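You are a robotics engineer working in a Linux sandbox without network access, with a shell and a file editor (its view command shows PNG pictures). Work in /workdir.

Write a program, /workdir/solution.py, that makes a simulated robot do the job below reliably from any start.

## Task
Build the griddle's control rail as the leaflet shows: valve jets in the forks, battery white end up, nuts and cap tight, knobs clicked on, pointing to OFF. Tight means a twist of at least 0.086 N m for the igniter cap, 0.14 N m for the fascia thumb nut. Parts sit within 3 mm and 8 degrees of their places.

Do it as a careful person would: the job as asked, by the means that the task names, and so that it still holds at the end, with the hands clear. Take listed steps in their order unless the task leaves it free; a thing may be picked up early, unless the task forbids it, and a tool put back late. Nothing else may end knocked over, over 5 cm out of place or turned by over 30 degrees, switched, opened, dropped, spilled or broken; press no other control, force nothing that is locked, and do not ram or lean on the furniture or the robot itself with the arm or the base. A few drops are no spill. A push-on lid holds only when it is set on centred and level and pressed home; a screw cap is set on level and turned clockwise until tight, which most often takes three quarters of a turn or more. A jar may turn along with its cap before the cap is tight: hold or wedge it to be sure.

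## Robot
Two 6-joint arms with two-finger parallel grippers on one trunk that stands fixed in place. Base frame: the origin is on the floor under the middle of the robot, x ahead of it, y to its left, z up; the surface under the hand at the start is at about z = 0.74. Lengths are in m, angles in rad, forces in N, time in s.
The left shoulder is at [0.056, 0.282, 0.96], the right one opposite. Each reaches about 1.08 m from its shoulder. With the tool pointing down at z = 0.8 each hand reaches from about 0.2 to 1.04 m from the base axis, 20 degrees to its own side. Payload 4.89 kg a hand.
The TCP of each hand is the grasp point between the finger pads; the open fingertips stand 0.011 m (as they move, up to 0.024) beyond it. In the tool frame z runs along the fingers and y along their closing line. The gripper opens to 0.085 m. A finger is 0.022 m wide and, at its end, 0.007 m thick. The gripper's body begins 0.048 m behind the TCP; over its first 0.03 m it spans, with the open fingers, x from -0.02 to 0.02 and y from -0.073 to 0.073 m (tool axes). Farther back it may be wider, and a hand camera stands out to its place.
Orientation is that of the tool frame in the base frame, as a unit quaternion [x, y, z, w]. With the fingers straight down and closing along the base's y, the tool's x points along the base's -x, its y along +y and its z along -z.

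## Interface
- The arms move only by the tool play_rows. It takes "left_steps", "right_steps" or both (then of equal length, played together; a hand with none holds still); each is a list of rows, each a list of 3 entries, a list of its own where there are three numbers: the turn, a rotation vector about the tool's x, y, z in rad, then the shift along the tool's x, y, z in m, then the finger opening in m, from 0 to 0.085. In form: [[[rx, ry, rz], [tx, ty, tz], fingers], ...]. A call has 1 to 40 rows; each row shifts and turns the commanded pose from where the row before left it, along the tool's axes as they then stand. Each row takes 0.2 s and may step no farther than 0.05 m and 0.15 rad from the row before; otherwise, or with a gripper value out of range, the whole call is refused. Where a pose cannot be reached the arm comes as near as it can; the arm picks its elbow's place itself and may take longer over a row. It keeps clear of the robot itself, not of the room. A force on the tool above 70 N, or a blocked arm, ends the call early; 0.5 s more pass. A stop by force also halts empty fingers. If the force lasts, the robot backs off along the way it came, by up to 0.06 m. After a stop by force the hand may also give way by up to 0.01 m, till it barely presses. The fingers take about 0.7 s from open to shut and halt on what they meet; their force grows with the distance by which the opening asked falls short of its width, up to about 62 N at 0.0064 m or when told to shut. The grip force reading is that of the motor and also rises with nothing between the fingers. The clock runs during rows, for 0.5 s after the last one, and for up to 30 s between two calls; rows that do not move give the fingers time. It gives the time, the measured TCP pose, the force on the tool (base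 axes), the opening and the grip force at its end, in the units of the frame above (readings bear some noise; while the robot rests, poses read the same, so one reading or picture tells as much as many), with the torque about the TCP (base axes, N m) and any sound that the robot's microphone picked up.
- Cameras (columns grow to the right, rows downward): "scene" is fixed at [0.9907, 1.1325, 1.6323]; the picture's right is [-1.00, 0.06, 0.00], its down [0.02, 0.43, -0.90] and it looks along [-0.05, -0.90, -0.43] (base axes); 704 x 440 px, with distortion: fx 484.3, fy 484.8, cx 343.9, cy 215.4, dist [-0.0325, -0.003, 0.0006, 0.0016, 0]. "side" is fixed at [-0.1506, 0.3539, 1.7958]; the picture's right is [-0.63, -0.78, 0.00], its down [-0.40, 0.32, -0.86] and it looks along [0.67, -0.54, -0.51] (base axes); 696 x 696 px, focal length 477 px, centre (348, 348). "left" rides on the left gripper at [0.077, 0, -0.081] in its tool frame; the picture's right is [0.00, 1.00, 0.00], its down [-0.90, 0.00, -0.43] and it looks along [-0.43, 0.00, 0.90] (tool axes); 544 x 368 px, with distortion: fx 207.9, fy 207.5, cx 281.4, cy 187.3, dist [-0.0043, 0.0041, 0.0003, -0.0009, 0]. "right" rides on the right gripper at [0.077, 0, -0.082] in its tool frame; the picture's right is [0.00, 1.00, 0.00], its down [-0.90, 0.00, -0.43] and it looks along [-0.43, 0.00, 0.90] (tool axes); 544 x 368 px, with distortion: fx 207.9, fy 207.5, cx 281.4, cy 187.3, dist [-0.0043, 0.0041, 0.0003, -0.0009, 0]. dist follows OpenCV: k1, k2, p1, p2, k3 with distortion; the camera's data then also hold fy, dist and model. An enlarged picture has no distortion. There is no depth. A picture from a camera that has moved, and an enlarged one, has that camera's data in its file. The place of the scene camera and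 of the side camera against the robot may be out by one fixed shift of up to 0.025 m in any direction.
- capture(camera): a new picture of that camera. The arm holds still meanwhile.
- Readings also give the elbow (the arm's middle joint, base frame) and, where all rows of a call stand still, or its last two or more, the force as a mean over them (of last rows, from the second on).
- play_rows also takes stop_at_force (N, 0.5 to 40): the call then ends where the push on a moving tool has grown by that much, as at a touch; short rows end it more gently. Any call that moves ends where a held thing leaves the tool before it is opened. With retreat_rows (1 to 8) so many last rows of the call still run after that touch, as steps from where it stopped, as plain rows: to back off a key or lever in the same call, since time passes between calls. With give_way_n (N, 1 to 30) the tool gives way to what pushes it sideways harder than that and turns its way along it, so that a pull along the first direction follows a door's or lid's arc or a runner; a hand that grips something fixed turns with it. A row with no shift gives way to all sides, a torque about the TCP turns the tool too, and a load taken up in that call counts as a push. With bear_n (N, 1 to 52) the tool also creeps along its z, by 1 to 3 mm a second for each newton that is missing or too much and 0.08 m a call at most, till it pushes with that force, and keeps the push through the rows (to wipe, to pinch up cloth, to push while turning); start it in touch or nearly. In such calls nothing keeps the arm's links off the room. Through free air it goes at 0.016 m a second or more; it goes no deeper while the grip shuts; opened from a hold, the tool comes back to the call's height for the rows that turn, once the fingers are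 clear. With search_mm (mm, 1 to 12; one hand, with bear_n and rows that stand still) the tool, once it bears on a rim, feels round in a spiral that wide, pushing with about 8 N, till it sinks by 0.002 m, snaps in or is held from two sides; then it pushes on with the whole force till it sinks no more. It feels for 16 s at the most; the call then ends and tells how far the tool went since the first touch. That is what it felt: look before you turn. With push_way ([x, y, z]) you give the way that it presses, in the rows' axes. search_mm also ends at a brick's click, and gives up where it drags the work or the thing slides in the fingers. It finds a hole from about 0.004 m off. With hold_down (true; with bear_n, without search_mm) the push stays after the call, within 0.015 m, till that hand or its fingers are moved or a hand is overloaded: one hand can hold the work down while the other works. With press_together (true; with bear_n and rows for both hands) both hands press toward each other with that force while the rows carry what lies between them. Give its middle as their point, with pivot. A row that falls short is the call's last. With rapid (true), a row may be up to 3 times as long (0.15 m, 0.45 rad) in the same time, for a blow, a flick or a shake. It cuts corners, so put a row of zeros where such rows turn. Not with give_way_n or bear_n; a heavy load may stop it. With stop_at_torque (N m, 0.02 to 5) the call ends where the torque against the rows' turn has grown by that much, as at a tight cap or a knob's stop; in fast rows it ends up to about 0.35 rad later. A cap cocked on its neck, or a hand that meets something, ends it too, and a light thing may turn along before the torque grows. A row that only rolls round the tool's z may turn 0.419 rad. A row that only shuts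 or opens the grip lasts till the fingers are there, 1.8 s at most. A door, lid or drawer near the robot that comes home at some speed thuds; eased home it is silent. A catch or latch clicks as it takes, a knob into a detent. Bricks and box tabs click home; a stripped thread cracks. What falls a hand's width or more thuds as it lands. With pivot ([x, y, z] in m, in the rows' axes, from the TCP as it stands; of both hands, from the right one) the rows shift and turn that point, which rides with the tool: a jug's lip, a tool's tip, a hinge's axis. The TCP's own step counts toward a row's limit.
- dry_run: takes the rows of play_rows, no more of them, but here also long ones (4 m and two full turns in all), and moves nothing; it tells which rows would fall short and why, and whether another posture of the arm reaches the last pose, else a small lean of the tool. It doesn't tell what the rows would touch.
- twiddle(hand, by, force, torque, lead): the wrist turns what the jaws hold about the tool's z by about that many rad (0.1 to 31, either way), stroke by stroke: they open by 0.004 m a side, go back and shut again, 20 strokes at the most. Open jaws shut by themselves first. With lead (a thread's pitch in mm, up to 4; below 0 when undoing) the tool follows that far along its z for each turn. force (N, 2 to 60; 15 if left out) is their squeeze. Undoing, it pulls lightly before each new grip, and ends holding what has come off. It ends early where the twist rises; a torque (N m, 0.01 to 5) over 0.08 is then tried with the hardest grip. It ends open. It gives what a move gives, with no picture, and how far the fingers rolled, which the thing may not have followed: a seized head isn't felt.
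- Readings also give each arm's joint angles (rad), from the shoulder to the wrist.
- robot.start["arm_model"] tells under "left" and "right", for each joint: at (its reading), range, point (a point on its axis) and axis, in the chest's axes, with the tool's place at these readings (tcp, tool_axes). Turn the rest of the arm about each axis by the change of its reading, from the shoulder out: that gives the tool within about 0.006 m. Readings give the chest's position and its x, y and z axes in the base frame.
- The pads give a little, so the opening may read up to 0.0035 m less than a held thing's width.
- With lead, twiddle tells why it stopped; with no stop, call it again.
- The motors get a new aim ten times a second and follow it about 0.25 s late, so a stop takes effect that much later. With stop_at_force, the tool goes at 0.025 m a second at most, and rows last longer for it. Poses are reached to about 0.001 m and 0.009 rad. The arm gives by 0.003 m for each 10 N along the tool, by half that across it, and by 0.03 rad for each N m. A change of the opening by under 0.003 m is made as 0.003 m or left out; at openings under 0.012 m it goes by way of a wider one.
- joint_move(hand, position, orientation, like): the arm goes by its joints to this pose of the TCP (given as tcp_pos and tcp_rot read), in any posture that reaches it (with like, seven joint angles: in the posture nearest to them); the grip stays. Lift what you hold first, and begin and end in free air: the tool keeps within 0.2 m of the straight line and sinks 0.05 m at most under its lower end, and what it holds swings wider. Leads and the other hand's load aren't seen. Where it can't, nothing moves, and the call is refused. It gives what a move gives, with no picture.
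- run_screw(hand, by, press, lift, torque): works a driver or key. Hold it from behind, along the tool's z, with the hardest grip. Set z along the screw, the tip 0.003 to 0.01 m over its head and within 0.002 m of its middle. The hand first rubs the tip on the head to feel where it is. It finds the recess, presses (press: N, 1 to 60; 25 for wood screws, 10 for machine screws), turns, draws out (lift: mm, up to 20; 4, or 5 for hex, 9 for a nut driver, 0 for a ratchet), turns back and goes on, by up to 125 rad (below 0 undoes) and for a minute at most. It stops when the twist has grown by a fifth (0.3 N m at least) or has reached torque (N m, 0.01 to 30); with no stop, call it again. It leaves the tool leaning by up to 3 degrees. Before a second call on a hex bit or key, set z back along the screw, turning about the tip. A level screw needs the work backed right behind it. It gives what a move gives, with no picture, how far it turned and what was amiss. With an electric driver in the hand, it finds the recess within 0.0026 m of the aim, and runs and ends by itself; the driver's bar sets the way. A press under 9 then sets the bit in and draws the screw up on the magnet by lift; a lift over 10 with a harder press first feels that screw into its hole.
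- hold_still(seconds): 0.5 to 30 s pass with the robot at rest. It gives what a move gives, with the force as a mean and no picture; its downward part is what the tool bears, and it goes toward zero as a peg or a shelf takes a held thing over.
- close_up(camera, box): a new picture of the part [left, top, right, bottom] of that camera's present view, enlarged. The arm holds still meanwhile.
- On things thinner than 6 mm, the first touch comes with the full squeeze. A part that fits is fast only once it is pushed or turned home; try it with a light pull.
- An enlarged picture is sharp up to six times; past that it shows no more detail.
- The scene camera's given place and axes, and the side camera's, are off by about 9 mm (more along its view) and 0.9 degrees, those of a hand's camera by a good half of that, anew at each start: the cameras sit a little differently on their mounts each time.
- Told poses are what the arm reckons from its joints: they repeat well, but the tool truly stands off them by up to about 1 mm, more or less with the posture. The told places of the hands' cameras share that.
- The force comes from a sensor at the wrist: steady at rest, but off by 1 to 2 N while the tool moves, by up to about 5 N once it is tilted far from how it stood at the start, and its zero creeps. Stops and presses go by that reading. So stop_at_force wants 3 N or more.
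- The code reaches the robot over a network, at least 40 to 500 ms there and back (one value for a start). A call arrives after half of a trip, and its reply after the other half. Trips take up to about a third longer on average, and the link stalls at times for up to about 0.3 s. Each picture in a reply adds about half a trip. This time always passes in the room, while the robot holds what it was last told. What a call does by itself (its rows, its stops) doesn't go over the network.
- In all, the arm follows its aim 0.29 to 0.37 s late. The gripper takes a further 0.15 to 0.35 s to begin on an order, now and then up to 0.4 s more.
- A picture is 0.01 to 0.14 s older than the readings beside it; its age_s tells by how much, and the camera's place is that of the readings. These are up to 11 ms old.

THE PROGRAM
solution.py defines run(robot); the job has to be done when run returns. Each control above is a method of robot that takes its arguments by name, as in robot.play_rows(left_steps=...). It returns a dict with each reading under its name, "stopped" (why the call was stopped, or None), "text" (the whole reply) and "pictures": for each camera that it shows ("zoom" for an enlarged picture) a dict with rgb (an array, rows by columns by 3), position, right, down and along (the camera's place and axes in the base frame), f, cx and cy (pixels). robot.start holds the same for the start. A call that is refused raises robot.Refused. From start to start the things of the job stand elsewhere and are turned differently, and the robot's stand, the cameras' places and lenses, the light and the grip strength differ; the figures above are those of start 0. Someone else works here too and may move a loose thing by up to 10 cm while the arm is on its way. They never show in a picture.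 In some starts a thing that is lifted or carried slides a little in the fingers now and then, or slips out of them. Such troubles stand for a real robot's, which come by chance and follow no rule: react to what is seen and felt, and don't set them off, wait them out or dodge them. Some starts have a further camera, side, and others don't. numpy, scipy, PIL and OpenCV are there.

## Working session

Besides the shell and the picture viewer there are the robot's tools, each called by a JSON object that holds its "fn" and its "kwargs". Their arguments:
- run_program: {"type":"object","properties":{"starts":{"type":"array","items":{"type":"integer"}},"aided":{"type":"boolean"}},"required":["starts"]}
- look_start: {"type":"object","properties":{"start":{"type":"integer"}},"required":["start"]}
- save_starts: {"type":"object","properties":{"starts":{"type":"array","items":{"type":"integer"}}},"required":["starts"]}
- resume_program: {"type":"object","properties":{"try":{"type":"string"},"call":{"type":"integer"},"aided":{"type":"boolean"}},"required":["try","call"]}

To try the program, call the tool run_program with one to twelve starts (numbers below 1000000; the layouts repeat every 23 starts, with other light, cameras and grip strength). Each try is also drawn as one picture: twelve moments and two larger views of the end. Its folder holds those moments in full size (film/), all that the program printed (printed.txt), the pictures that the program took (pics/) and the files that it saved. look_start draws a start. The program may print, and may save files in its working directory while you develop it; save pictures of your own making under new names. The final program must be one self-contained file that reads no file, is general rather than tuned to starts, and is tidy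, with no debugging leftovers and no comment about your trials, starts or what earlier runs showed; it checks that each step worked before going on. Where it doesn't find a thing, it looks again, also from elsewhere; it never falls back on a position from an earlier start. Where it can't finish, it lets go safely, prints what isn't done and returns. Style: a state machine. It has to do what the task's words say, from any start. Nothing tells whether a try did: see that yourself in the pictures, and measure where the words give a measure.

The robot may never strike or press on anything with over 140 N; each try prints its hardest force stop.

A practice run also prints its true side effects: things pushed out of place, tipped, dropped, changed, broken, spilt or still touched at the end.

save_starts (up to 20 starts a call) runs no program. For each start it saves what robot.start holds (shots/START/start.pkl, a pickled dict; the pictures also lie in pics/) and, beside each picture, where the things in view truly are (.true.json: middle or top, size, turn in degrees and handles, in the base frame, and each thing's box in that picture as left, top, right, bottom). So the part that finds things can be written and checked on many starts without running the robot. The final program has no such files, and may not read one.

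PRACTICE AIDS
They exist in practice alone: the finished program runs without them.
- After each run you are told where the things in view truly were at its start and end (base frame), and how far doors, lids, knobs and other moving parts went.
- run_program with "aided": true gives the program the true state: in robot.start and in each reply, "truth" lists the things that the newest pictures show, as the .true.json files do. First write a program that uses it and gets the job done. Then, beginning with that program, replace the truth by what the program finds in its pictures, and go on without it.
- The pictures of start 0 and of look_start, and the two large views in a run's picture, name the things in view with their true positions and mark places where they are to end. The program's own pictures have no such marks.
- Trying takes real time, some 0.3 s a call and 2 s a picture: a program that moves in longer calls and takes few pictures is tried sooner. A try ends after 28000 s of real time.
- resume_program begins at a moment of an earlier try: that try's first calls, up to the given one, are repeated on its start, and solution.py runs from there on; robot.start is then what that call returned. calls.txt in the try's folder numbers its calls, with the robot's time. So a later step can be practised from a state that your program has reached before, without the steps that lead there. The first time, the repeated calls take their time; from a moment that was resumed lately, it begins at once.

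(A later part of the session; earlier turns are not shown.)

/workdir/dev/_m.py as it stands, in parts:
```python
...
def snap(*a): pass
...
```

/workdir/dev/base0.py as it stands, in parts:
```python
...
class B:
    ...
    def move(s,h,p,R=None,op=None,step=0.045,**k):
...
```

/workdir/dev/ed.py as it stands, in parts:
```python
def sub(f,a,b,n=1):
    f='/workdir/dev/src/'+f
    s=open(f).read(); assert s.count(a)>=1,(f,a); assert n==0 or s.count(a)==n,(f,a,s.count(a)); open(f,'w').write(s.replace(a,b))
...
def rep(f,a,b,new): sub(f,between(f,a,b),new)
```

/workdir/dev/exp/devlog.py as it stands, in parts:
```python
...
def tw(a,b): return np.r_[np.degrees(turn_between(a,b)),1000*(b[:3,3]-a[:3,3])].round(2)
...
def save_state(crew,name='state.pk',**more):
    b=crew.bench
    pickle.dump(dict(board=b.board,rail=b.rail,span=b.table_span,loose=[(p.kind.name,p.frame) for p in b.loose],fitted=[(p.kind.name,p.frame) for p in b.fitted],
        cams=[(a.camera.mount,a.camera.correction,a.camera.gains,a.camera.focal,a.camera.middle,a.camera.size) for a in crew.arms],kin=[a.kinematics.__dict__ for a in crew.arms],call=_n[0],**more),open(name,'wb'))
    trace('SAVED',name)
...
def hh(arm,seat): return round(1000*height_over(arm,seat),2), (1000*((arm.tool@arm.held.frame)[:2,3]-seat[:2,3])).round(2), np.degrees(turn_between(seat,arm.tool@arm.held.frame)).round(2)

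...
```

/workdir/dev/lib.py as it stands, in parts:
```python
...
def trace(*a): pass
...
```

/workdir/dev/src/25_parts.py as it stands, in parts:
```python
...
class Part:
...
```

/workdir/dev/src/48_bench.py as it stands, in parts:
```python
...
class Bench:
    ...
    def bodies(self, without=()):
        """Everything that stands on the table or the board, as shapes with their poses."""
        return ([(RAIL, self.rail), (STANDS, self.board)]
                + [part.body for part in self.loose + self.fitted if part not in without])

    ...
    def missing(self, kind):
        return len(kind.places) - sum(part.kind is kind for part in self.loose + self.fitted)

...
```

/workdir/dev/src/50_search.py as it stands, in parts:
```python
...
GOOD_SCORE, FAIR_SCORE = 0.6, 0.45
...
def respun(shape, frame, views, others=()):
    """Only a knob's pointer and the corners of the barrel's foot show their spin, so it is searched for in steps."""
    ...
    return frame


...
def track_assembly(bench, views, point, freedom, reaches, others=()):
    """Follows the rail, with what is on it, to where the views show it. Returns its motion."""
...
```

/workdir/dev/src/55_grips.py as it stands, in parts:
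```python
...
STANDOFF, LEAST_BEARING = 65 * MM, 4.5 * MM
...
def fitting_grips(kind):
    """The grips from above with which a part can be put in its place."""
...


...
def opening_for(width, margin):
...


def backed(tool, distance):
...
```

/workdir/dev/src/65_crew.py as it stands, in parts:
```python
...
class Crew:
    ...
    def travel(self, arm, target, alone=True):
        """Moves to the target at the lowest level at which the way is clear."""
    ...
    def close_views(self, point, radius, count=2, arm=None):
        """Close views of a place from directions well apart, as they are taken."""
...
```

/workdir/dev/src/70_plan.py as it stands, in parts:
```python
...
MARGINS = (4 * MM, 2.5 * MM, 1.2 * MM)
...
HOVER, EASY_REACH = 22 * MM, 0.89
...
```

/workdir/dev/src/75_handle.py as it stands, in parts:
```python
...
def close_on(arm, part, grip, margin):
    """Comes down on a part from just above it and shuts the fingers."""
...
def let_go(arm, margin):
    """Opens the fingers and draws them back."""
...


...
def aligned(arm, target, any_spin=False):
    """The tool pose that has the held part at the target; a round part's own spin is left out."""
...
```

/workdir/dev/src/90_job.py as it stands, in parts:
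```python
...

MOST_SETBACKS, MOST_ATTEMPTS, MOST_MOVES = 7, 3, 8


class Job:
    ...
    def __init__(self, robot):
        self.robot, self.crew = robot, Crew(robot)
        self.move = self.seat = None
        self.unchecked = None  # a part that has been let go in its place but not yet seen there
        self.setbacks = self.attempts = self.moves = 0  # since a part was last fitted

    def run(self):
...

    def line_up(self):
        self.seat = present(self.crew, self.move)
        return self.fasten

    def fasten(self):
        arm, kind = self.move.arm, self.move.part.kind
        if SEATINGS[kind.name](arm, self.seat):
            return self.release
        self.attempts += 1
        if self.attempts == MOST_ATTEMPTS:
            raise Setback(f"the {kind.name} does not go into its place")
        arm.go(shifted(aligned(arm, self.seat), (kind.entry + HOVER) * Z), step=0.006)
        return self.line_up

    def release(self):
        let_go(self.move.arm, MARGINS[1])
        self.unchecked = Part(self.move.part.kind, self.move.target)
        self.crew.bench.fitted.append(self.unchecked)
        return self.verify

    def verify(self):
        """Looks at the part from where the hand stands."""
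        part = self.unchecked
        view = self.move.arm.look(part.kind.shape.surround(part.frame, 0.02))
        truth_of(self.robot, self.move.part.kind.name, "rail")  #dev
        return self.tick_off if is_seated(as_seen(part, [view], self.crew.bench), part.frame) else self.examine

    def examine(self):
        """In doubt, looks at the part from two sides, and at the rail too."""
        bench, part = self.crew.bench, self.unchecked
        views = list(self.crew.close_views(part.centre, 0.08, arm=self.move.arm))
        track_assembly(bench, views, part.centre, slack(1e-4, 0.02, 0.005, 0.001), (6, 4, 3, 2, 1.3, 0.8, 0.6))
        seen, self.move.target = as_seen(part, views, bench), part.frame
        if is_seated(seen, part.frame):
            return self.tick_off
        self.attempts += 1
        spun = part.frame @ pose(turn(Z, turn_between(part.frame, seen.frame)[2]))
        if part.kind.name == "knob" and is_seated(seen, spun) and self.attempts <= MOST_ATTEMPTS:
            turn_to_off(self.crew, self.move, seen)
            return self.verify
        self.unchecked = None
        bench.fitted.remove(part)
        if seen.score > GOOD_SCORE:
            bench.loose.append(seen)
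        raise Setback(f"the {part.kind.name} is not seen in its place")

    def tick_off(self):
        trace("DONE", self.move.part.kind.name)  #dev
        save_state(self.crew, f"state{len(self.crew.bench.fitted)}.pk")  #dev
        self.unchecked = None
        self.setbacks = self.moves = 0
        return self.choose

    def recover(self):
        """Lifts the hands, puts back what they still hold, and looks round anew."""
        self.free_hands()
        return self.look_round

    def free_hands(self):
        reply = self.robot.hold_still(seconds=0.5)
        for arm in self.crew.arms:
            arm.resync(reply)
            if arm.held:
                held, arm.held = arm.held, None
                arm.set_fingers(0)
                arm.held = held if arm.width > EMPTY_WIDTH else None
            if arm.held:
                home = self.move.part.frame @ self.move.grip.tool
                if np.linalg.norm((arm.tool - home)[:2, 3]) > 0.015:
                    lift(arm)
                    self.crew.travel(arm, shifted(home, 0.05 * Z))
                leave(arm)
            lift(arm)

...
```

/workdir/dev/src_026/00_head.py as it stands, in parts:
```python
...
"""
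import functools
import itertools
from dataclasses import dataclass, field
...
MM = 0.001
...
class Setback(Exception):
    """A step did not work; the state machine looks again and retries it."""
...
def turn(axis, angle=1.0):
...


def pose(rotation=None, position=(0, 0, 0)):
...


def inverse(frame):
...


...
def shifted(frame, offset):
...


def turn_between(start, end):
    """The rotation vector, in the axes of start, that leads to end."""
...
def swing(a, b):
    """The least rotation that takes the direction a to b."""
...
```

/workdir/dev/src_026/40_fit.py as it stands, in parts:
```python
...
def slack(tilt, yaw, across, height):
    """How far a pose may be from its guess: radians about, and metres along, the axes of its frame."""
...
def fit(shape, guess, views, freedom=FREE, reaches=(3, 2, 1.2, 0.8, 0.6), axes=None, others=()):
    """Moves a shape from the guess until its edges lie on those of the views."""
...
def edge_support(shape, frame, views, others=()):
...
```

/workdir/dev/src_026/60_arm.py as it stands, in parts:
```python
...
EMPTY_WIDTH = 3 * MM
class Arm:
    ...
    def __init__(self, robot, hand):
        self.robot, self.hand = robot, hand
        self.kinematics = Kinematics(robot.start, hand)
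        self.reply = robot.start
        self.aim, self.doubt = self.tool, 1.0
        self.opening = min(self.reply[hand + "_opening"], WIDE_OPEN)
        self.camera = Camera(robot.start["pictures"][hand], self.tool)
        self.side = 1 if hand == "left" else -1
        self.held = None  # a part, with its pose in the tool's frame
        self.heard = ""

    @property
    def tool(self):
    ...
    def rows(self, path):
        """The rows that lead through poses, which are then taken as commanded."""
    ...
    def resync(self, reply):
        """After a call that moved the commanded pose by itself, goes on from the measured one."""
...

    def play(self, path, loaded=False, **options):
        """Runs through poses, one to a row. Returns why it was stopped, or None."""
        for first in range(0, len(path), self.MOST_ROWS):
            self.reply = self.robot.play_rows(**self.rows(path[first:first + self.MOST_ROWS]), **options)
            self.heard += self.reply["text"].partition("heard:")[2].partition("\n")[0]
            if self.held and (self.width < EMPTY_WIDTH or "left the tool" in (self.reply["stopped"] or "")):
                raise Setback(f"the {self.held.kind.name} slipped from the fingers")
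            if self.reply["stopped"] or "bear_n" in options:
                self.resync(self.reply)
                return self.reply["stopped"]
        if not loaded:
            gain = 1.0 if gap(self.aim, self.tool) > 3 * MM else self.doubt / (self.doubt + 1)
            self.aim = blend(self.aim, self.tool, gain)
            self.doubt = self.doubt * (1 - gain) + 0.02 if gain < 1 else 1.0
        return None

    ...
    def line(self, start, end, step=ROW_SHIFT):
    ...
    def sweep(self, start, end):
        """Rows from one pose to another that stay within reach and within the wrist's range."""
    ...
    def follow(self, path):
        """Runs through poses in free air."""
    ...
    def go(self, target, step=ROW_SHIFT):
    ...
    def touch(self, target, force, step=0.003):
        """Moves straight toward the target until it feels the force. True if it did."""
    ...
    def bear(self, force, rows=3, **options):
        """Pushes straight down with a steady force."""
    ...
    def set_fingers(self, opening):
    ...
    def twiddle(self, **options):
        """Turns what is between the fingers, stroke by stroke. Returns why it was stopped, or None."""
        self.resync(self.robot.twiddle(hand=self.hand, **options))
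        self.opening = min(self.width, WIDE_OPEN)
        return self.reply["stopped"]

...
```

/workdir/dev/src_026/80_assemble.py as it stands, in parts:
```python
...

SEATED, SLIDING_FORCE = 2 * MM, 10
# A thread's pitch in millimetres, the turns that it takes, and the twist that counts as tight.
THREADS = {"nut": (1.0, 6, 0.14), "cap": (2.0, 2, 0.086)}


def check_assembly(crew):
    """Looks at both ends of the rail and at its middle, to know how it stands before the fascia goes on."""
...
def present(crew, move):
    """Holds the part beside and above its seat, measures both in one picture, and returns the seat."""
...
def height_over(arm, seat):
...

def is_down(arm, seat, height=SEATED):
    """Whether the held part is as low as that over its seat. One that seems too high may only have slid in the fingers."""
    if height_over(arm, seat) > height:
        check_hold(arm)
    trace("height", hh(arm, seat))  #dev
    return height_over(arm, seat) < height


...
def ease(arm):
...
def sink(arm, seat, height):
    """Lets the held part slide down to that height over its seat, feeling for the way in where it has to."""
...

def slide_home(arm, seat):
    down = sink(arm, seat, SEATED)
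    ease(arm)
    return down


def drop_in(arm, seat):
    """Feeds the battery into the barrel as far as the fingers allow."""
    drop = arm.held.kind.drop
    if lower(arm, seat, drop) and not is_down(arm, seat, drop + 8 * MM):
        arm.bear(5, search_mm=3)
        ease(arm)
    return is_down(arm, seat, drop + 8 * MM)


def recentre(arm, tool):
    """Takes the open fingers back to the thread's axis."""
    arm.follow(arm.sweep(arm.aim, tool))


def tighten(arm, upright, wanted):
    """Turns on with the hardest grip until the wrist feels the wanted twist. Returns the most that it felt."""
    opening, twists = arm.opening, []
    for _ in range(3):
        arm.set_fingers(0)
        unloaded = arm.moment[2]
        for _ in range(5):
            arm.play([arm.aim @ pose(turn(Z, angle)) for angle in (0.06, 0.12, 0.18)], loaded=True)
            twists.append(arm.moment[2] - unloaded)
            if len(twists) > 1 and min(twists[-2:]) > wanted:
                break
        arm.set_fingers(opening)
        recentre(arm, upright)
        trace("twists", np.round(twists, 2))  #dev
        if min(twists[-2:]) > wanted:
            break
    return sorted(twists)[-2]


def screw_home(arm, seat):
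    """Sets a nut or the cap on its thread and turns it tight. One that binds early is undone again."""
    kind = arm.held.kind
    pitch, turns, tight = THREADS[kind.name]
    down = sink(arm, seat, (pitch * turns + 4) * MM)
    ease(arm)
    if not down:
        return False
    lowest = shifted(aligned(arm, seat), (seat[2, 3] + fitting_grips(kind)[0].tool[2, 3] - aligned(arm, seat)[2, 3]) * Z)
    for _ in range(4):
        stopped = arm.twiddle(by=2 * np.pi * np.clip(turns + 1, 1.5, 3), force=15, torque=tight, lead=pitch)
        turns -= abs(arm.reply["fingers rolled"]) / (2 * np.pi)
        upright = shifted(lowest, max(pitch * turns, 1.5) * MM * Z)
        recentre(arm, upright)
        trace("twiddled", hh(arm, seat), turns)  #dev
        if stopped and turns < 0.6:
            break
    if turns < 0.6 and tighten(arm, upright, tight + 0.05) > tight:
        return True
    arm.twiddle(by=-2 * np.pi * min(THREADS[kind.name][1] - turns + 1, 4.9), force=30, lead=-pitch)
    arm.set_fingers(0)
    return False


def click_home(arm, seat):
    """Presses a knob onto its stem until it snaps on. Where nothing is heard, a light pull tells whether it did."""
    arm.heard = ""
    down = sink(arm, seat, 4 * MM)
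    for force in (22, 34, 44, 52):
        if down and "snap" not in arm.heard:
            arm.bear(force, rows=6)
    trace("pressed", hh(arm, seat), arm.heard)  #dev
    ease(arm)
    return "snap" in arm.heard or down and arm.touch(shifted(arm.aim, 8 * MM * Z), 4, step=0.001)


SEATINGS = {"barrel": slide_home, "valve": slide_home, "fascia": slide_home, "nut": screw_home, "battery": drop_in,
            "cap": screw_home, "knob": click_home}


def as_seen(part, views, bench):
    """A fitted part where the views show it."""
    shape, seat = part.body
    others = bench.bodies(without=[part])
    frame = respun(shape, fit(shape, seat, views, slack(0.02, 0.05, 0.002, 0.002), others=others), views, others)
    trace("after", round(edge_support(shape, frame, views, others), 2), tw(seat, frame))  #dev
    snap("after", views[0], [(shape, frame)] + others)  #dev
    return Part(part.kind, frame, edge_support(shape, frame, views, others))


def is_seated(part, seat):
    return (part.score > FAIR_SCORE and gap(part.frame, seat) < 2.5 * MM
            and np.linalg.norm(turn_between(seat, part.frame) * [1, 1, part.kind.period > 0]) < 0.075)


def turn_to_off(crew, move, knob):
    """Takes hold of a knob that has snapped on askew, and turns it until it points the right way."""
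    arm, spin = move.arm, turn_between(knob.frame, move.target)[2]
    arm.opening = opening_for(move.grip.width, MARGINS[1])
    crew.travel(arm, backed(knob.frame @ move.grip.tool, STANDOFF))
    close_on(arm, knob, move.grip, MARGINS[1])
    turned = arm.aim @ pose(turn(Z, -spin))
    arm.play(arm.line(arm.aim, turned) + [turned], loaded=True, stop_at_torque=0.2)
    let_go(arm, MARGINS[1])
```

```bash
cd /workdir; cat dev/src/50_search.py
```

```text
# --------------------------------------------------------------------------
# Finding loose parts
# --------------------------------------------------------------------------

PART_MATERIALS = ("brass", "black", "red", "brown", "green", "white", "steel", "sage")
GOOD_SCORE, FAIR_SCORE = 0.6, 0.45


@dataclass
class Seed:
    """A patch of a picture that nothing known explains."""
    point: np.ndarray
    kinds: list
    promise: float


class Chart:
    """A view on a coarse grid: the evidence for each material, and for edges in each direction."""

    PITCH, DIRECTIONS, BORDER = 1.4 * MM, 6, 70

    def __init__(self, view, bench, bodies):
        self.view, self.bench = view, bench
        distance = np.linalg.norm(view.on_level((view.size - 1) / 2, bench.level + 0.015) - view.eye)
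        self.zoom = min(1.0, distance / (view.focal * self.PITCH))
        self.size = np.round(view.size * self.zoom).astype(int)
        colours = colours_of(cv2.resize(view.balanced(), self.size, interpolation=cv2.INTER_AREA))
        self.alike = likeness(colours)
        pixels = (np.dstack(np.meshgrid(*map(np.arange, self.size))) + 0.5) / self.zoom - 0.5
        places = view.on_level(pixels, bench.level)
        self.off_table = ~bench.on_table(view.on_level(pixels, bench.level - BOARD_HEIGHT), -2 * MM)
        on_plate = bench.over(NAME_PLATE, places, 4 * MM)
        grounds = (("mat", bench.on_board(places, 6 * MM)), ("wood", ~bench.on_board(places, -5 * MM)), ("white", on_plate))
        self.ground = np.max([np.where(there, self.alike[MATERIALS.index(name)], -3) for name, there in grounds], axis=0)
        lightness, plain = colours[..., 2], bench.on_board(places, -4 * MM) & ~on_plate
        self.sharp = (np.hypot(*np.gradient(lightness)) > 0.04) & plain
        bends = [4 * ndimage.gaussian_filter(lightness, 2, order) for order in ((2, 0), (0, 2), (1, 1))]
        self.pitted = ((bends[0] + bends[1]) / 2 - np.hypot((bends[0] - bends[1]) / 2, bends[2]) > 0.05) & plain
        self.hidden = cv2.dilate(view.outlines(view.blockers, self.zoom), disc(2)) > 0
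        self.explain(bodies)

    def explain(self, bodies):
        """Takes the given shapes as known."""
        self.known = (cv2.dilate(self.view.outlines(bodies, self.zoom), disc(2.4)) > 0) | self.off_table
        best = self.alike[[MATERIALS.index(name) for name in PART_MATERIALS]].max(axis=0)
        evidence = np.clip(np.minimum(self.alike - self.ground, self.alike - best + 2.5) / 2, -1, 1)
        self.evidence = (np.where(self.known, np.minimum(evidence, 0.2), evidence) * ~self.hidden).astype(np.float32)
        unknown = ~self.known & ~self.hidden
        rough = cv2.morphologyEx((self.sharp & unknown).astype(np.uint8), cv2.MORPH_CLOSE, disc(3)) > 0
        pits = cv2.dilate((self.pitted & unknown).astype(np.uint8), disc(6)) > 0
        self.odd = ((best > self.ground + 1.5) | rough | pits) & unknown
        self.__dict__.pop("layers", None)

    def seeds(self):
        """The middles of the patches that nothing known explains, each with the kinds of part that it may be."""
        odd = cv2.morphologyEx(self.odd.astype(np.uint8), cv2.MORPH_OPEN, disc(1)) > 0

        def density(mask):
            return cv2.GaussianBlur((mask & odd).astype(np.float32), (0, 0), 4.5)

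        def share_of(names):
            return density(np.any([self.evidence[MATERIALS.index(name)] > 0.6 for name in names], axis=0))

        def peaks(image, least):
            return np.argwhere((image > least) & (image == cv2.dilate(image, disc(9))))

        shares = {kind: share_of(kind.telltales) for kind in KINDS.values() if kind.telltales}
        coloured, seeds = share_of(("brass", "black", "red", "brown", "green")), []
        for cell in np.vstack([peaks(coloured, 0.1), peaks(density(odd) - coloured + 2 * density(self.pitted), 0.15)]):
            pixel = (cell[::-1] + 0.5) / self.zoom - 0.5
            ranks = {kind: float(share[tuple(cell)]) for kind, share in shares.items()}
            if coloured[tuple(cell)] < 0.25 and self.bench.missing(KINDS["nut"]):
                ranks[KINDS["nut"]] += 2.5 * self.nut_match(self.view.on_level(pixel, self.bench.level + 0.003))
            kinds = sorted((kind for kind in ranks if ranks[kind] > 0.08), key=ranks.get, reverse=True)
            if kinds:
                ground = self.bench.ground(self.view.on_level(pixel, self.bench.level + 0.012))
                seeds.append(Seed(self.view.on_level(pixel, ground + 0.012), kinds, min(ranks[kinds[0]], 1)))
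        return seeds

    def nut_match(self, centre):
        """A nut is as grey as the board, so only its edges give it away."""
        rotations = [np.eye(3)] + [swing(Z, axis) for axis in sphere_points(40)]
        return max(self.match(NUT, pose(rotation, centre - rotation @ NUT.centre), 6).max() for rotation in rotations) - 0.06

    def layers(self):
        tones = cv2.resize(self.view.tones, 2 * self.size, interpolation=cv2.INTER_AREA)
        across, down = (cv2.Sobel(tones, cv2.CV_32F, *order, scale=0.125) for order in ((1, 0), (0, 1)))
        doubled = np.mean((across + 1j * down) ** 2, axis=2)
        slope = np.sqrt(np.abs(doubled))
        strength = slope ** 2 / (slope ** 2 + 0.045 ** 2)
        edges = []
        for direction in np.arange(self.DIRECTIONS) * np.pi / self.DIRECTIONS:
            layer = strength * np.maximum(0, np.cos(np.angle(doubled) - 2 * direction)) ** 2
            layer = cv2.GaussianBlur(cv2.resize(layer.astype(np.float32), self.size, interpolation=cv2.INTER_AREA),
                                     (0, 0), 0.7)
            edges.append((layer - 0.7 * cv2.blur(layer, (13, 13))) * np.where(self.known, 0.4, 1) * ~self.hidden)
        layers = np.concatenate([edges, self.evidence]).astype(np.float32)
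        return np.pad(layers, ((0, 0), (self.BORDER,) * 2, (self.BORDER,) * 2))

    def match(self, shape, frame, half):
        """How well a shape at a pose matches, for each shift of it in the chart by up to half."""
        edges, faces = shape.aspect(carry(inverse(frame), self.view.eye))
        points = np.vstack([shape.edge_points[edges], shape.face_points[faces],
                            shape.edge_points[edges] + MM * shape.tangents[edges]])
        pixels = (self.view.project(carry(frame, points))[0] + 0.5) * self.zoom - 0.5
        count = len(edges) + len(faces)
        runs = pixels[count:] - pixels[:len(edges)]
        directions = np.round(np.arctan2(-runs[:, 0], runs[:, 1]) / np.pi * self.DIRECTIONS) % self.DIRECTIONS
        layers = np.concatenate([directions.astype(int), self.DIRECTIONS + shape.face_materials[faces]])
        windows = np.lib.stride_tricks.sliding_window_view(self.layers, (2 * half + 1,) * 2, axis=(1, 2))
        corners = np.clip(np.round(pixels[:count]).astype(int) + self.BORDER - half, 0,
                          np.array(windows.shape[2:0:-1]) - 1)
        patches = windows[layers, corners[:, 1], corners[:, 0]]
        return patches[:len(edges)].mean(axis=0) + 0.3 * patches[len(edges):].mean(axis=0)

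    def colour_support(self, shape, frame):
        """How well the colours bear a shape out, less what looks like more of it just outside its outline."""
        faces = shape.seen_faces(carry(inverse(frame), self.view.eye))
        pixels = (self.view.project(carry(frame, shape.face_points[faces]))[0] + 0.5) * self.zoom
        columns, rows = np.clip(pixels.astype(int), 0, self.size - 1).T
        materials = shape.face_materials[faces]
        inside = np.minimum(self.evidence[materials, rows, columns] + 0.4, 1).mean()
        outline = self.view.outlines([(shape, frame)], self.zoom)
        ring = cv2.dilate(outline, disc(3)) > cv2.dilate(outline, disc(1))
        spill = np.any(self.evidence[np.unique(materials)][:, ring] > 0.6, axis=0).mean() if ring.any() else 1.0
        return float(inside - 1.5 * spill)


def orientations(kind, upright):
    """The orientations to try: standing only, or all the others."""
    step = np.radians(10 if upright else 18)
    spins = [turn(Z, angle) for angle in np.arange(0, kind.period - 0.01, step)] or [np.eye(3)]
    if upright:
        return spins
    axes = np.vstack([sphere_points(150 if kind.period else 400), circle_points(24), -Z])
    return [swing(Z, axis) @ spin for axis in axes for spin in spins]


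def likely_poses(shape, rotations, charts, point, span, lows, most):
    """The best few poses of a shape near a point, with its lowest corner at one of the given levels."""
    across = np.arange(-span, span + MM, 1.5 * MM)
    heights = np.arange(min(lows), max(lows) + shape.radius + 2 * MM, 2 * MM)
    centres = np.stack(np.meshgrid(heights, point[0] + across, point[1] + across, indexing="ij"), -1)[..., [1, 2, 0]]
    middle = np.array([point[0], point[1], np.mean(lows) + 0.6 * shape.radius])
    lookups = []
    for chart in charts:
        shifts = np.round((chart.view.project(centres)[0] - chart.view.project(middle)[0]) * chart.zoom).astype(int)
        half = min(np.abs(shifts).max(), 40)
        columns, rows = np.moveaxis(np.clip(shifts + half, 0, 2 * half), -1, 0)
        lookups.append((chart, half, rows * (2 * half + 1) + columns))
    found = []
    for rotation in rotations:
        rise = -np.min((shape.corners - shape.centre) @ rotation[2])
        floors = np.unique(np.round((np.array(lows) + rise - heights[0]) / (2 * MM)).astype(int))
        frame = pose(rotation, middle - rotation @ shape.centre)
        total = sum(chart.match(shape, frame, half).ravel()[index[floors]] for chart, half, index in lookups)
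        found.append((total.max(), shifted(frame, centres[floors].reshape(-1, 3)[total.argmax()] - middle)))
    chosen = []
    for _, frame in sorted(found, key=lambda entry: -entry[0]):
        if all(np.trace(frame[:3, :3].T @ other[:3, :3]) < 2.85 for other in chosen):
            chosen.append(frame)
            if len(chosen) == most:
                break
    return chosen


def respun(shape, frame, views, others=()):
    """Only a knob's pointer and the corners of the barrel's foot show their spin, so it is searched for in steps."""
    for span, step in {KNOB: ((30, 3), (2, 0.5)), BARREL: ((45, 3), (2, 0.5))}.get(shape, ()):
        frame = max((frame @ pose(turn(Z, angle)) for angle in np.radians(np.arange(-span, span + 0.1, step))),
                    key=lambda frame: edge_support(shape, frame, views, others))
    return frame


def verdict(part, charts, bench, others):
    """A score for a part at its pose: about 0.7 for a true one."""
    shape, frame = part.body
    views = [chart.view for chart in charts]
    edges = edge_support(shape, frame, views, others)
    if shape is FASCIA and any(edge_support(shape, shifted(frame, along * frame[:3, 1]), views, others) > edges
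                               for along in (DIAL_PITCH, -DIAL_PITCH)):
        return 0.0
    if any(np.linalg.norm(carry(place, other.centre) - part.centre) < 0.01 for other, place in others if other is shape):
        return 0.0
    colours = np.mean([chart.colour_support(shape, frame) for chart in charts])
    points = carry(frame, shape.face_points[::5])
    play = min([bench.clearance(shape, frame)]
               + [np.percentile(other.depths(carry(inverse(place), points)), 3) for other, place in others
                  if np.linalg.norm(carry(place, other.centre) - part.centre) < other.radius + shape.radius])
    return edges + 0.3 * (min(colours, 0.6) - 0.6) - 40 * max(-play - 0.002, 0) - 5 * max(play - 0.003, 0)


def settled(kind, guess, charts, bench, others, reaches=(4, 3, 2, 1.3, 0.8, 0.6)):
    """The part fitted to the charts' views. One that nearly stands on a level is set down flat."""
    shape, views = kind.shape, [chart.view for chart in charts]
    part = Part(kind, fit(shape, guess, views, FREE, reaches, others=others))
    part.score = verdict(part, charts, bench, others)
    if abs(part.frame[2, 2]) > np.cos(0.14):
        frame = pose(swing(part.frame[:3, 2], Z * np.sign(part.frame[2, 2])) @ part.frame[:3, :3])
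        frame = shifted(frame, part.centre - carry(frame, shape.centre))
        frame = shifted(frame, -bench.clearance(shape, frame) * Z)
        flat = Part(kind, fit(shape, frame, views, slack(1e-4, 0.3, 0.01, 0.0007), (1.5, 1, 0.6), np.eye(3), others))
        flat.score = verdict(flat, charts, bench, others) + 0.02
        if flat.score > part.score - 0.03:
            return flat
    return part


def identify(kinds, point, charts, bench, others, span=0.024):
    """The part that best explains the charts near a point, or None."""
    around = point + (span + 0.02) * np.vstack([circle_points(8), np.zeros(3)])
    grounds = bench.ground(around)
    near = [(shape, frame) for shape, frame in others
            if shape.depths(carry(inverse(frame), point[None]))[0] < span + 0.05]
    best = None
    for upright in (True, False):
        lows = np.unique(grounds) if upright else np.arange(grounds.min(), grounds.max() + MM, 4 * MM)
        for kind in kinds:
            for guess in likely_poses(kind.shape, orientations(kind, upright), charts, point, span, lows,
                                      3 if upright else 10):
                part = settled(kind, guess, charts, bench, near)
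                if best is None or part.score > best.score:
                    best = part
        if best is not None and best.score > GOOD_SCORE:
            break
    if best is None:
        return None
    best.frame = respun(*best.body, [chart.view for chart in charts], near)
    if not best.kind.period:  # a round part's frame gets a level y axis, along which the fingers can close
        best.frame = best.frame @ pose(turn(Z, np.arctan2(best.frame[2, 1], best.frame[2, 0])))
    best.score = verdict(best, charts, bench, near) + 0.02
    return best if best.score > FAIR_SCORE else None


def right_way_round(frame, views):
    """The fascia's pose or its reverse, whichever has the red HI marks toward +y and IGNITE toward -x."""
    patch = np.array([(x, y, 0) for x in np.arange(-3, 3.1, 0.5) for y in np.arange(-3, 3.1, 0.5)])
    marks = [(patch + (0, y + 20.5, 10.8), patch + (0, y - 20.5, 10.8), 0) for y in SOCKETS]
    marks.append((patch * (0.7, 3.5, 1) + (-21, 0, 10.8), patch * (0.7, 3.5, 1) + (21, 0, 10.8), 1))
    lead = 0.0
    for view in views:
        colours = colours_of(view.balanced())
        for *places, channel in marks:
            places = [carry(frame, place * MM) for place in places]
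            if all(view.shows(place).all() for place in places):
                here, opposite = (View.sample(colours, view.project(place)[0])[:, channel].mean() for place in places)
                lead += here - opposite
    return frame if lead > 0 else frame @ pose(turn(Z, np.pi))


def rested(frame, bench):
    """The fascia's pose with all four of its corners on the ground, if they nearly are."""
    corners = carry(frame, FASCIA.corners[np.abs(FASCIA.corners[:, 2]) < MM])
    feet = np.column_stack([corners[:, :2], bench.ground(corners, -2 * MM)])
    if np.abs(feet - corners).max() > 5 * MM:
        return frame
    rotation = Rotation.align_vectors(feet - feet.mean(axis=0), corners - corners.mean(axis=0))[0].as_matrix()
    return pose(rotation, feet.mean(axis=0)) @ pose(None, -corners.mean(axis=0)) @ frame


def find_fascia(views, bench, heights, others):
    """The fascia, with its face at about one of those heights over the board, or None.

    It is found by its long green face with the four pale dials.
    """
    def pattern(x, y):
        spans = (-29, 29), (-215, 215)
        return 1.5 * (within(x, y, spans) & (off_sockets(x, y) > 0.028)) - 0.5 * within(x, y, spans, 0.016)

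    sage, green, found = MATERIALS.index("sage"), [], []
    for view in views:
        alike = likeness(colours_of(cv2.pyrDown(view.balanced())))
        green.append(np.clip(alike[sage] - np.delete(alike, sage, 0).max(axis=0) + 0.5, 0, 1))
    for height in heights:
        grid = Grid(shifted(bench.board, height * Z), (-0.3, 0.32), (-0.8, 0.75), 0.004)
        found.append(grid.best_fit(grid.mosaic(views, green), pattern, 0.24, np.radians(np.arange(-90, 90, 1.5))))
    trace("fascia matches", [round(match, 2) for match, _ in found])  #dev
    fits = [fit(FASCIA, shifted(frame, (drop - FASCIA_TOP) * Z) @ pose(turn(Y, roll)), views,
                slack(0.1, 0.05, 0.01, 0.004), (8, 6, 4, 3, 2, 1.5, 1), others=others)
            for match, frame in found if match > 0.15
            for drop, roll in ((0.005, 0), (-0.007, 0), (0, 0.2), (0, -0.2))]
    best = max((Part(KINDS["fascia"], frame, edge_support(FASCIA, frame, views, others)) for frame in fits),
               key=lambda part: part.score, default=None)
    if best is None or best.score < 0.35:
        return None
    best.frame = rested(right_way_round(best.frame, views), bench)
    return best


def still_there(part, charts, bench):
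    """Whether the charts that show a part's place still show the part."""
    shape, frame = part.body
    others = bench.bodies(without=[part])
    points = carry(frame, shape.face_points[::7])
    charts = [chart for chart in charts if chart.view.shows(points, others=others).mean() > 0.3]
    if not charts:
        return True
    views = [chart.view for chart in charts]
    found = Part(part.kind, fit(shape, frame, views, slack(0.01, 0.03, 0.002, 0.001), (2, 1.5, 1), np.eye(3), others))
    trace("still there", describe(part), verdict(found, charts, bench, others))  #dev
    return verdict(found, charts, bench, others) > FAIR_SCORE


def track_assembly(bench, views, point, freedom, reaches, others=()):
    """Follows the rail, with what is on it, to where the views show it. Returns its motion."""
    motion = displacement(bench.assembly(), pose(None, point), views, freedom, reaches, others)
    support = joint_support(moved(bench.assembly(), motion), views, others)
    trace("track", round(support, 2), tw(pose(None, point), motion @ pose(None, point)))  #dev
    if support < 0.48:
        raise Setback("the rail is not where it was")
    bench.move_assembly(motion)
    return motion


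def find_assembly(bench, views):
    """Finds the rail in views of the whole bench, wherever it may have got to."""
    freedom, reaches = slack(1e-4, 0.03, 0.01, 0.001), (9, 6, 4, 3, 2, 1.3, 1)
    try:
        track_assembly(bench, views, bench.rail[:3, 3], freedom, reaches)
    except Setback:
        cover = next((part for part in bench.fitted if part.kind.name == "fascia"), None)
        if cover is None:
            bench.move_assembly(find_bar(views, bench.board) @ inverse(bench.rail))
        elif found := find_fascia(views, bench, [cover.frame[2, 3] + FASCIA_TOP - bench.level], []):
            bench.move_assembly(found.frame @ inverse(cover.frame))
        track_assembly(bench, views, bench.rail[:3, 3], freedom, reaches)
```

```bash
cd /workdir/dev; rm -rf src_028; cp -r src src_028; python3 - <<'E'
import sys; sys.path.insert(0,'/workdir/dev')
from ed import sub, rep
f='src/80_assemble.py'
sub(f,'''SEATED, SLIDING_FORCE = 2 * MM, 10
# A thread's pitch in millimetres, the turns that it takes, and the twist that counts as tight.
THREADS = {"nut": (1.0, 6, 0.14), "cap": (2.0, 2, 0.086)}
''','''SEATED, SLIDING_FORCE = 2 * MM, 10
# How high over its seat a part may come to rest before it is screwed or pressed home.
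RESTS = {"nut": 10 * MM, "cap": 8 * MM, "knob": 4 * MM}
# A thread's pitch and its length, and the twist that counts as tight.
THREADS = {"nut": (1 * MM, 6 * MM, 0.14), "cap": (2 * MM, 4 * MM, 0.086)}
''')
sub(f,'def is_down(arm, seat, height=SEATED):','def is_down(arm, seat, height):')
rep(f,'def slide_home(arm, seat):','def drop_in(arm, seat):','')
rep(f,'def recentre(arm, tool):','def tighten(','''def insert(arm, seat):
    """Lets the held part down into its place, as far as it goes without being turned or pressed. True if it got there."""
    if arm.held.kind.drop:
        return drop_in(arm, seat)
    down = sink(arm, seat, RESTS.get(arm.held.kind.name, SEATED))
    ease(arm)
    return down


def recentre(arm, tool):
    """Takes the open fingers back to the thread's axis."""
    arm.follow(arm.sweep(arm.aim, tool))


def regrip(arm, seat, height):
    """Lets go of a nut or the cap at that height over its seat and sets the fingers evenly round it, however it has slid."""
    kind, tool = arm.held.kind, aligned(arm, seat)
    aside = np.clip(tool[:3, 3] - seat[:3, 3], -MM, MM) * [1, 1, 0]
    tool = pose(swing(tool[:3, 2], -Z) @ tool[:3, :3], seat[:3, 3] + aside + fitting_grips(kind)[0].tool[2, 3] * Z)
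    arm.set_fingers(opening_for(arm.width, MARGINS[0]))
    recentre(arm, shifted(tool, height * Z))
    arm.held = Part(kind, inverse(tool) @ seat)


''')
rep(f,'def screw_home(arm, seat):','def as_seen(','''def screw_home(arm, seat):
    """Turns a nut or the cap that rests on its thread until it is tight. One that binds early is undone again."""
    pitch, length, tight = THREADS[arm.held.kind.name]
    height = min(height_over(arm, seat), length)
    regrip(arm, seat, max(height, 1.5 * MM))
    lowest = aligned(arm, seat)
    for _ in range(4):
        stopped = arm.twiddle(by=2 * np.pi * np.clip(height / pitch + 1, 1.5, 3), force=15, torque=tight, lead=pitch / MM)
        height -= pitch * abs(arm.reply["fingers rolled"]) / (2 * np.pi)
        upright = shifted(lowest, max(height, 1.5 * MM) * Z)
        recentre(arm, upright)
        trace("twiddled", hh(arm, seat), height)  #dev
        if stopped and height < 1.2 * MM:
            break
    if height < 1.2 * MM and tighten(arm, upright, tight + 0.05) > tight:
        return True
    unscrew(arm, pitch)
    return False


def unscrew(arm, pitch):
    arm.twiddle(by=-31, force=30, lead=-pitch / MM)
    arm.set_fingers(0)


def click_home(arm, seat):
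    """Presses a knob onto its stem until it snaps on. Where nothing is heard, a light pull tells whether it did."""
    for force in (22, 34, 44, 52):
        if "snap" not in arm.heard:
            arm.bear(force, rows=6)
    trace("pressed", hh(arm, seat), arm.heard)  #dev
    ease(arm)
    return "snap" in arm.heard or arm.touch(shifted(arm.aim, 8 * MM * Z), 4, step=0.001)


FASTENINGS = {"nut": screw_home, "cap": screw_home, "knob": click_home}


''')
rep(f,'def as_seen(','def is_seated(','''def as_seen(part, views, bench, heights=(0,)):
    """A part where the views show it best: in its place, or at about one of some heights over it."""
    shape, seat = part.body
    others = bench.bodies(without=[part])
    frames = [respun(shape, fit(shape, shifted(seat, height * Z), views, slack(0.02, 0.05, 0.002, 0.002), others=others),
                     views, others) for height in heights]
    seen = max((Part(part.kind, frame, edge_support(shape, frame, views, others)) for frame in frames),
               key=lambda seen: seen.score)
    trace("after", round(seen.score, 2), tw(seat, seen.frame))  #dev
    snap("after", views[0], [seen.body] + others)  #dev
    return seen


''')
s=open(f).read(); s=s[:s.index('def turn_to_off(')]+'''def take_hold(crew, move, part):
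    """Shuts the fingers on a part that is on the rail."""
    move.arm.opening = opening_for(move.grip.width, MARGINS[1])
    crew.travel(move.arm, backed(part.frame @ move.grip.tool, STANDOFF))
    close_on(move.arm, part, move.grip, MARGINS[1])


def turn_to_off(crew, move, knob):
    """Turns a knob that has snapped on askew until it points the right way."""
    arm = move.arm
    take_hold(crew, move, knob)
    turned = arm.aim @ pose(turn(Z, -turn_between(knob.frame, move.target)[2]))
    arm.play(arm.line(arm.aim, turned) + [turned], loaded=True, stop_at_torque=0.2)
    let_go(arm, MARGINS[1])
'''
open(f,'w').write(s)

f='src/75_handle.py'
sub(f,'''    arm.set_fingers(0)
    trace("shut"''','''    arm.set_fingers(0)
    arm.heard = ""
    trace("shut"''')

f='src/60_arm.py'
sub(f,'''            self.reply = self.robot.play_rows(**self.rows(path[first:first + self.MOST_ROWS]), **options)
            self.heard += self.reply["text"].partition("heard:")[2].partition("\\n")[0]
            if self.held and (self.width < EMPTY_WIDTH or "left the tool" in (self.reply["stopped"] or "")):
                raise Setback(f"the {self.held.kind.name} slipped from the fingers")
''','''            self.take_note(self.robot.play_rows(**self.rows(path[first:first + self.MOST_ROWS]), **options))
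''')
sub(f,'''    def play(self, path,''','''    def take_note(self, reply):
        self.reply = reply
        self.heard += reply["text"].partition("heard:")[2].partition("\\n")[0]
        if self.held and (self.width < EMPTY_WIDTH or "left the tool" in (reply["stopped"] or "")):
            raise Setback(f"the {self.held.kind.name} slipped from the fingers")

    def play(self, path,''')
sub(f,'''        self.resync(self.robot.twiddle(hand=self.hand, **options))
''','''        self.take_note(self.robot.twiddle(hand=self.hand, **options))
        self.resync(self.reply)
''')
sub(f,'''        self.heard = ""

    @property''','''        self.heard = ""  # the sounds since the fingers last took hold

    @property''')

f='src/48_bench.py'
sub(f,'return len(kind.places) - sum(part.kind is kind for part in self.loose + self.fitted)','return max(len(kind.places) - sum(part.kind is kind for part in self.loose + self.fitted), 0)')

f='src/90_job.py'
sub(f,'''MOST_SETBACKS, MOST_ATTEMPTS, MOST_MOVES = 7, 3, 8
''','''MOST_SETBACKS, MOST_ATTEMPTS, MOST_MOVES = 8, 3, 8
Stage = enum.IntEnum("Stage", "LOOSE LINED_UP INSERTED FASTENED")
''')
sub(f,'''        self.move = self.seat = None
        self.unchecked = None  # a part that has been let go in its place but not yet seen there
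''','''        self.move = self.seat = None
        self.stage = Stage.LOOSE  # how far the part of that move has come
        self.unchecked = None  # that part, while it is taken to be in its place but has not been seen there
''')
rep(f,'    def line_up(self):','    def verify(self):','''    def line_up(self):
        self.seat, self.stage = present(self.crew, self.move), Stage.LINED_UP
        return self.insert

    def insert(self):
        return self.fasten if insert(self.move.arm, self.seat) else self.draw_back

    def fasten(self):
        self.stage, fastening = Stage.INSERTED, FASTENINGS.get(self.move.part.kind.name)
        return self.draw_back if fastening and not fastening(self.move.arm, self.seat) else self.release

    def draw_back(self):
        arm, kind = self.move.arm, self.move.part.kind
        self.stage, self.attempts = Stage.LINED_UP, self.attempts + 1
        arm.go(shifted(aligned(arm, self.seat), (kind.entry + HOVER) * Z), step=0.006)
        if self.attempts >= MOST_ATTEMPTS:
            raise Setback(f"the {kind.name} does not go into its place")
        return self.line_up

    def release(self):
        self.stage = Stage.FASTENED
        let_go(self.move.arm, MARGINS[1])
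        self.take_as_placed()
        return self.verify

    def take_as_placed(self):
        self.unchecked = Part(self.move.part.kind, self.move.target)
        self.crew.bench.fitted.append(self.unchecked)

    def take_as_loose(self):
        self.crew.bench.fitted.remove(self.unchecked)
        self.unchecked, self.stage = None, Stage.LOOSE

''')
rep(f,'    def examine(self):','    def free_hands(self):','''    def examine(self):
        """In doubt, looks at the part's place from two sides, and at the rail too."""
        bench, part, kind = self.crew.bench, self.unchecked, self.unchecked.kind
        views = list(self.crew.close_views(part.centre, 0.08, arm=self.move.arm))
        track_assembly(bench, views, part.centre, slack(1e-4, 0.02, 0.005, 0.001), (6, 4, 3, 2, 1.3, 0.8, 0.6))
        seen, self.move.target = as_seen(part, views, bench, np.arange(0, kind.entry, 3 * MM)), part.frame
        fast = self.stage is Stage.FASTENED or kind.name not in FASTENINGS
        if fast and is_seated(seen, part.frame):
            return self.tick_off
        self.attempts += 1
        if seen.score < FAIR_SCORE or self.attempts > MOST_ATTEMPTS:
            self.take_as_loose()
            raise Setback(f"the {kind.name} is not seen in its place")
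        spun = part.frame @ pose(turn(Z, turn_between(part.frame, seen.frame)[2]))
        if fast and kind.name == "knob" and is_seated(seen, spun):
            turn_to_off(self.crew, self.move, seen)
            return self.verify
        return functools.partial(self.take_again, seen)

    def take_again(self, seen):
        """Takes hold of a part that rests at its place, to fasten it or to put it in anew."""
        arm, offset = self.move.arm, (seen.frame - self.move.target)[:3, 3]
        take_hold(self.crew, self.move, seen)
        self.take_as_loose()
        arm.held = Part(seen.kind, inverse(self.move.grip.tool))
        self.seat = shifted(self.move.target, offset * [1, 1, 0])
        return self.fasten if offset[2] < RESTS.get(seen.kind.name, -np.inf) else self.draw_back

    def tick_off(self):
        trace("DONE", self.move.part.kind.name)  #dev
        save_state(self.crew, f"state{len(self.crew.bench.fitted)}.pk")  #dev
        self.unchecked, self.stage = None, Stage.LOOSE
        self.setbacks = self.moves = 0
        return self.choose

    def recover(self):
        """Frees the hands and looks round anew. A part that had come as far as its place may have stayed there."""
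        self.free_hands()
        if self.unchecked:
            self.attempts += 1
            if self.attempts > MOST_ATTEMPTS:
                self.take_as_loose()
        elif self.stage is not Stage.LOOSE:
            self.attempts = 0
            self.take_as_placed()
        return self.look_round

''')
sub(f,'''    def free_hands(self):
        reply = self.robot.hold_still(seconds=0.5)
        for arm in self.crew.arms:
            arm.resync(reply)
            if arm.held:
''','''    def free_hands(self):
        """Lifts the hands. A part that is in its place is left there, any other is put back where it was taken."""
        reply = self.robot.hold_still(seconds=0.5)
        for arm in self.crew.arms:
            arm.resync(reply)
            if self.stage >= Stage.INSERTED and arm is self.move.arm:
                let_go(arm, MARGINS[1])
            if arm.held:
''')
sub('src/00_head.py','import functools\n','import enum\nimport functools\n')
E
cat exp/knobturn.py; grep -n "def sub\|def rep" -A8 ed.py
```

```text
def run(robot):
    robot = Logged(robot)
    crew, s = load_state(robot, '/workdir/runs/024_start42/state11.pk')
    arm = crew.arms[1]; arm.opening = 0.0
    def show():
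        arm.look(ball(arm.tool[:3,3],0.06)); truth_of(robot,'knob','rail','valve')
    show()
    for k in range(4):
        arm.play([arm.aim @ pose(turn(Z, a)) for a in (0.018, 0.036)], loaded=True)
    show()
    arm.set_fingers(0.033); show()
    arm.set_fingers(0)
    for k in range(6):
        arm.play([shifted(arm.aim, 0.001*Z), shifted(arm.aim, 0.002*Z)], loaded=True)
    show()
    for k in range(6):
        arm.play([shifted(arm.aim, -0.001*Z), shifted(arm.aim, -0.002*Z)], loaded=True, stop_at_force=30)
    arm.set_fingers(0.033); show()
1:def sub(f,a,b,n=1):
2-    f='/workdir/dev/src/'+f
3-    s=open(f).read(); assert s.count(a)>=1,(f,a); assert n==0 or s.count(a)==n,(f,a,s.count(a)); open(f,'w').write(s.replace(a,b))
4-def between(f,a,b):
5-    s=open('/workdir/dev/src/'+f).read(); i=s.index(a); j=s.index(b,i) if b else len(s); return s[i:j]
6:def rep(f,a,b,new): sub(f,between(f,a,b),new)Traceback (most recent call last):
  File "<stdin>", line 4, in <module>
  File "/workdir/dev/ed.py", line 3, in sub
    s=open(f).read(); assert s.count(a)>=1,(f,a); assert n==0 or s.count(a)==n,(f,a,s.count(a)); open(f,'w').write(s.replace(a,b))
      ~~~~^^^
FileNotFoundError: [Errno 2] No such file or directory: '/workdir/dev/src/src/80_assemble.py'
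```

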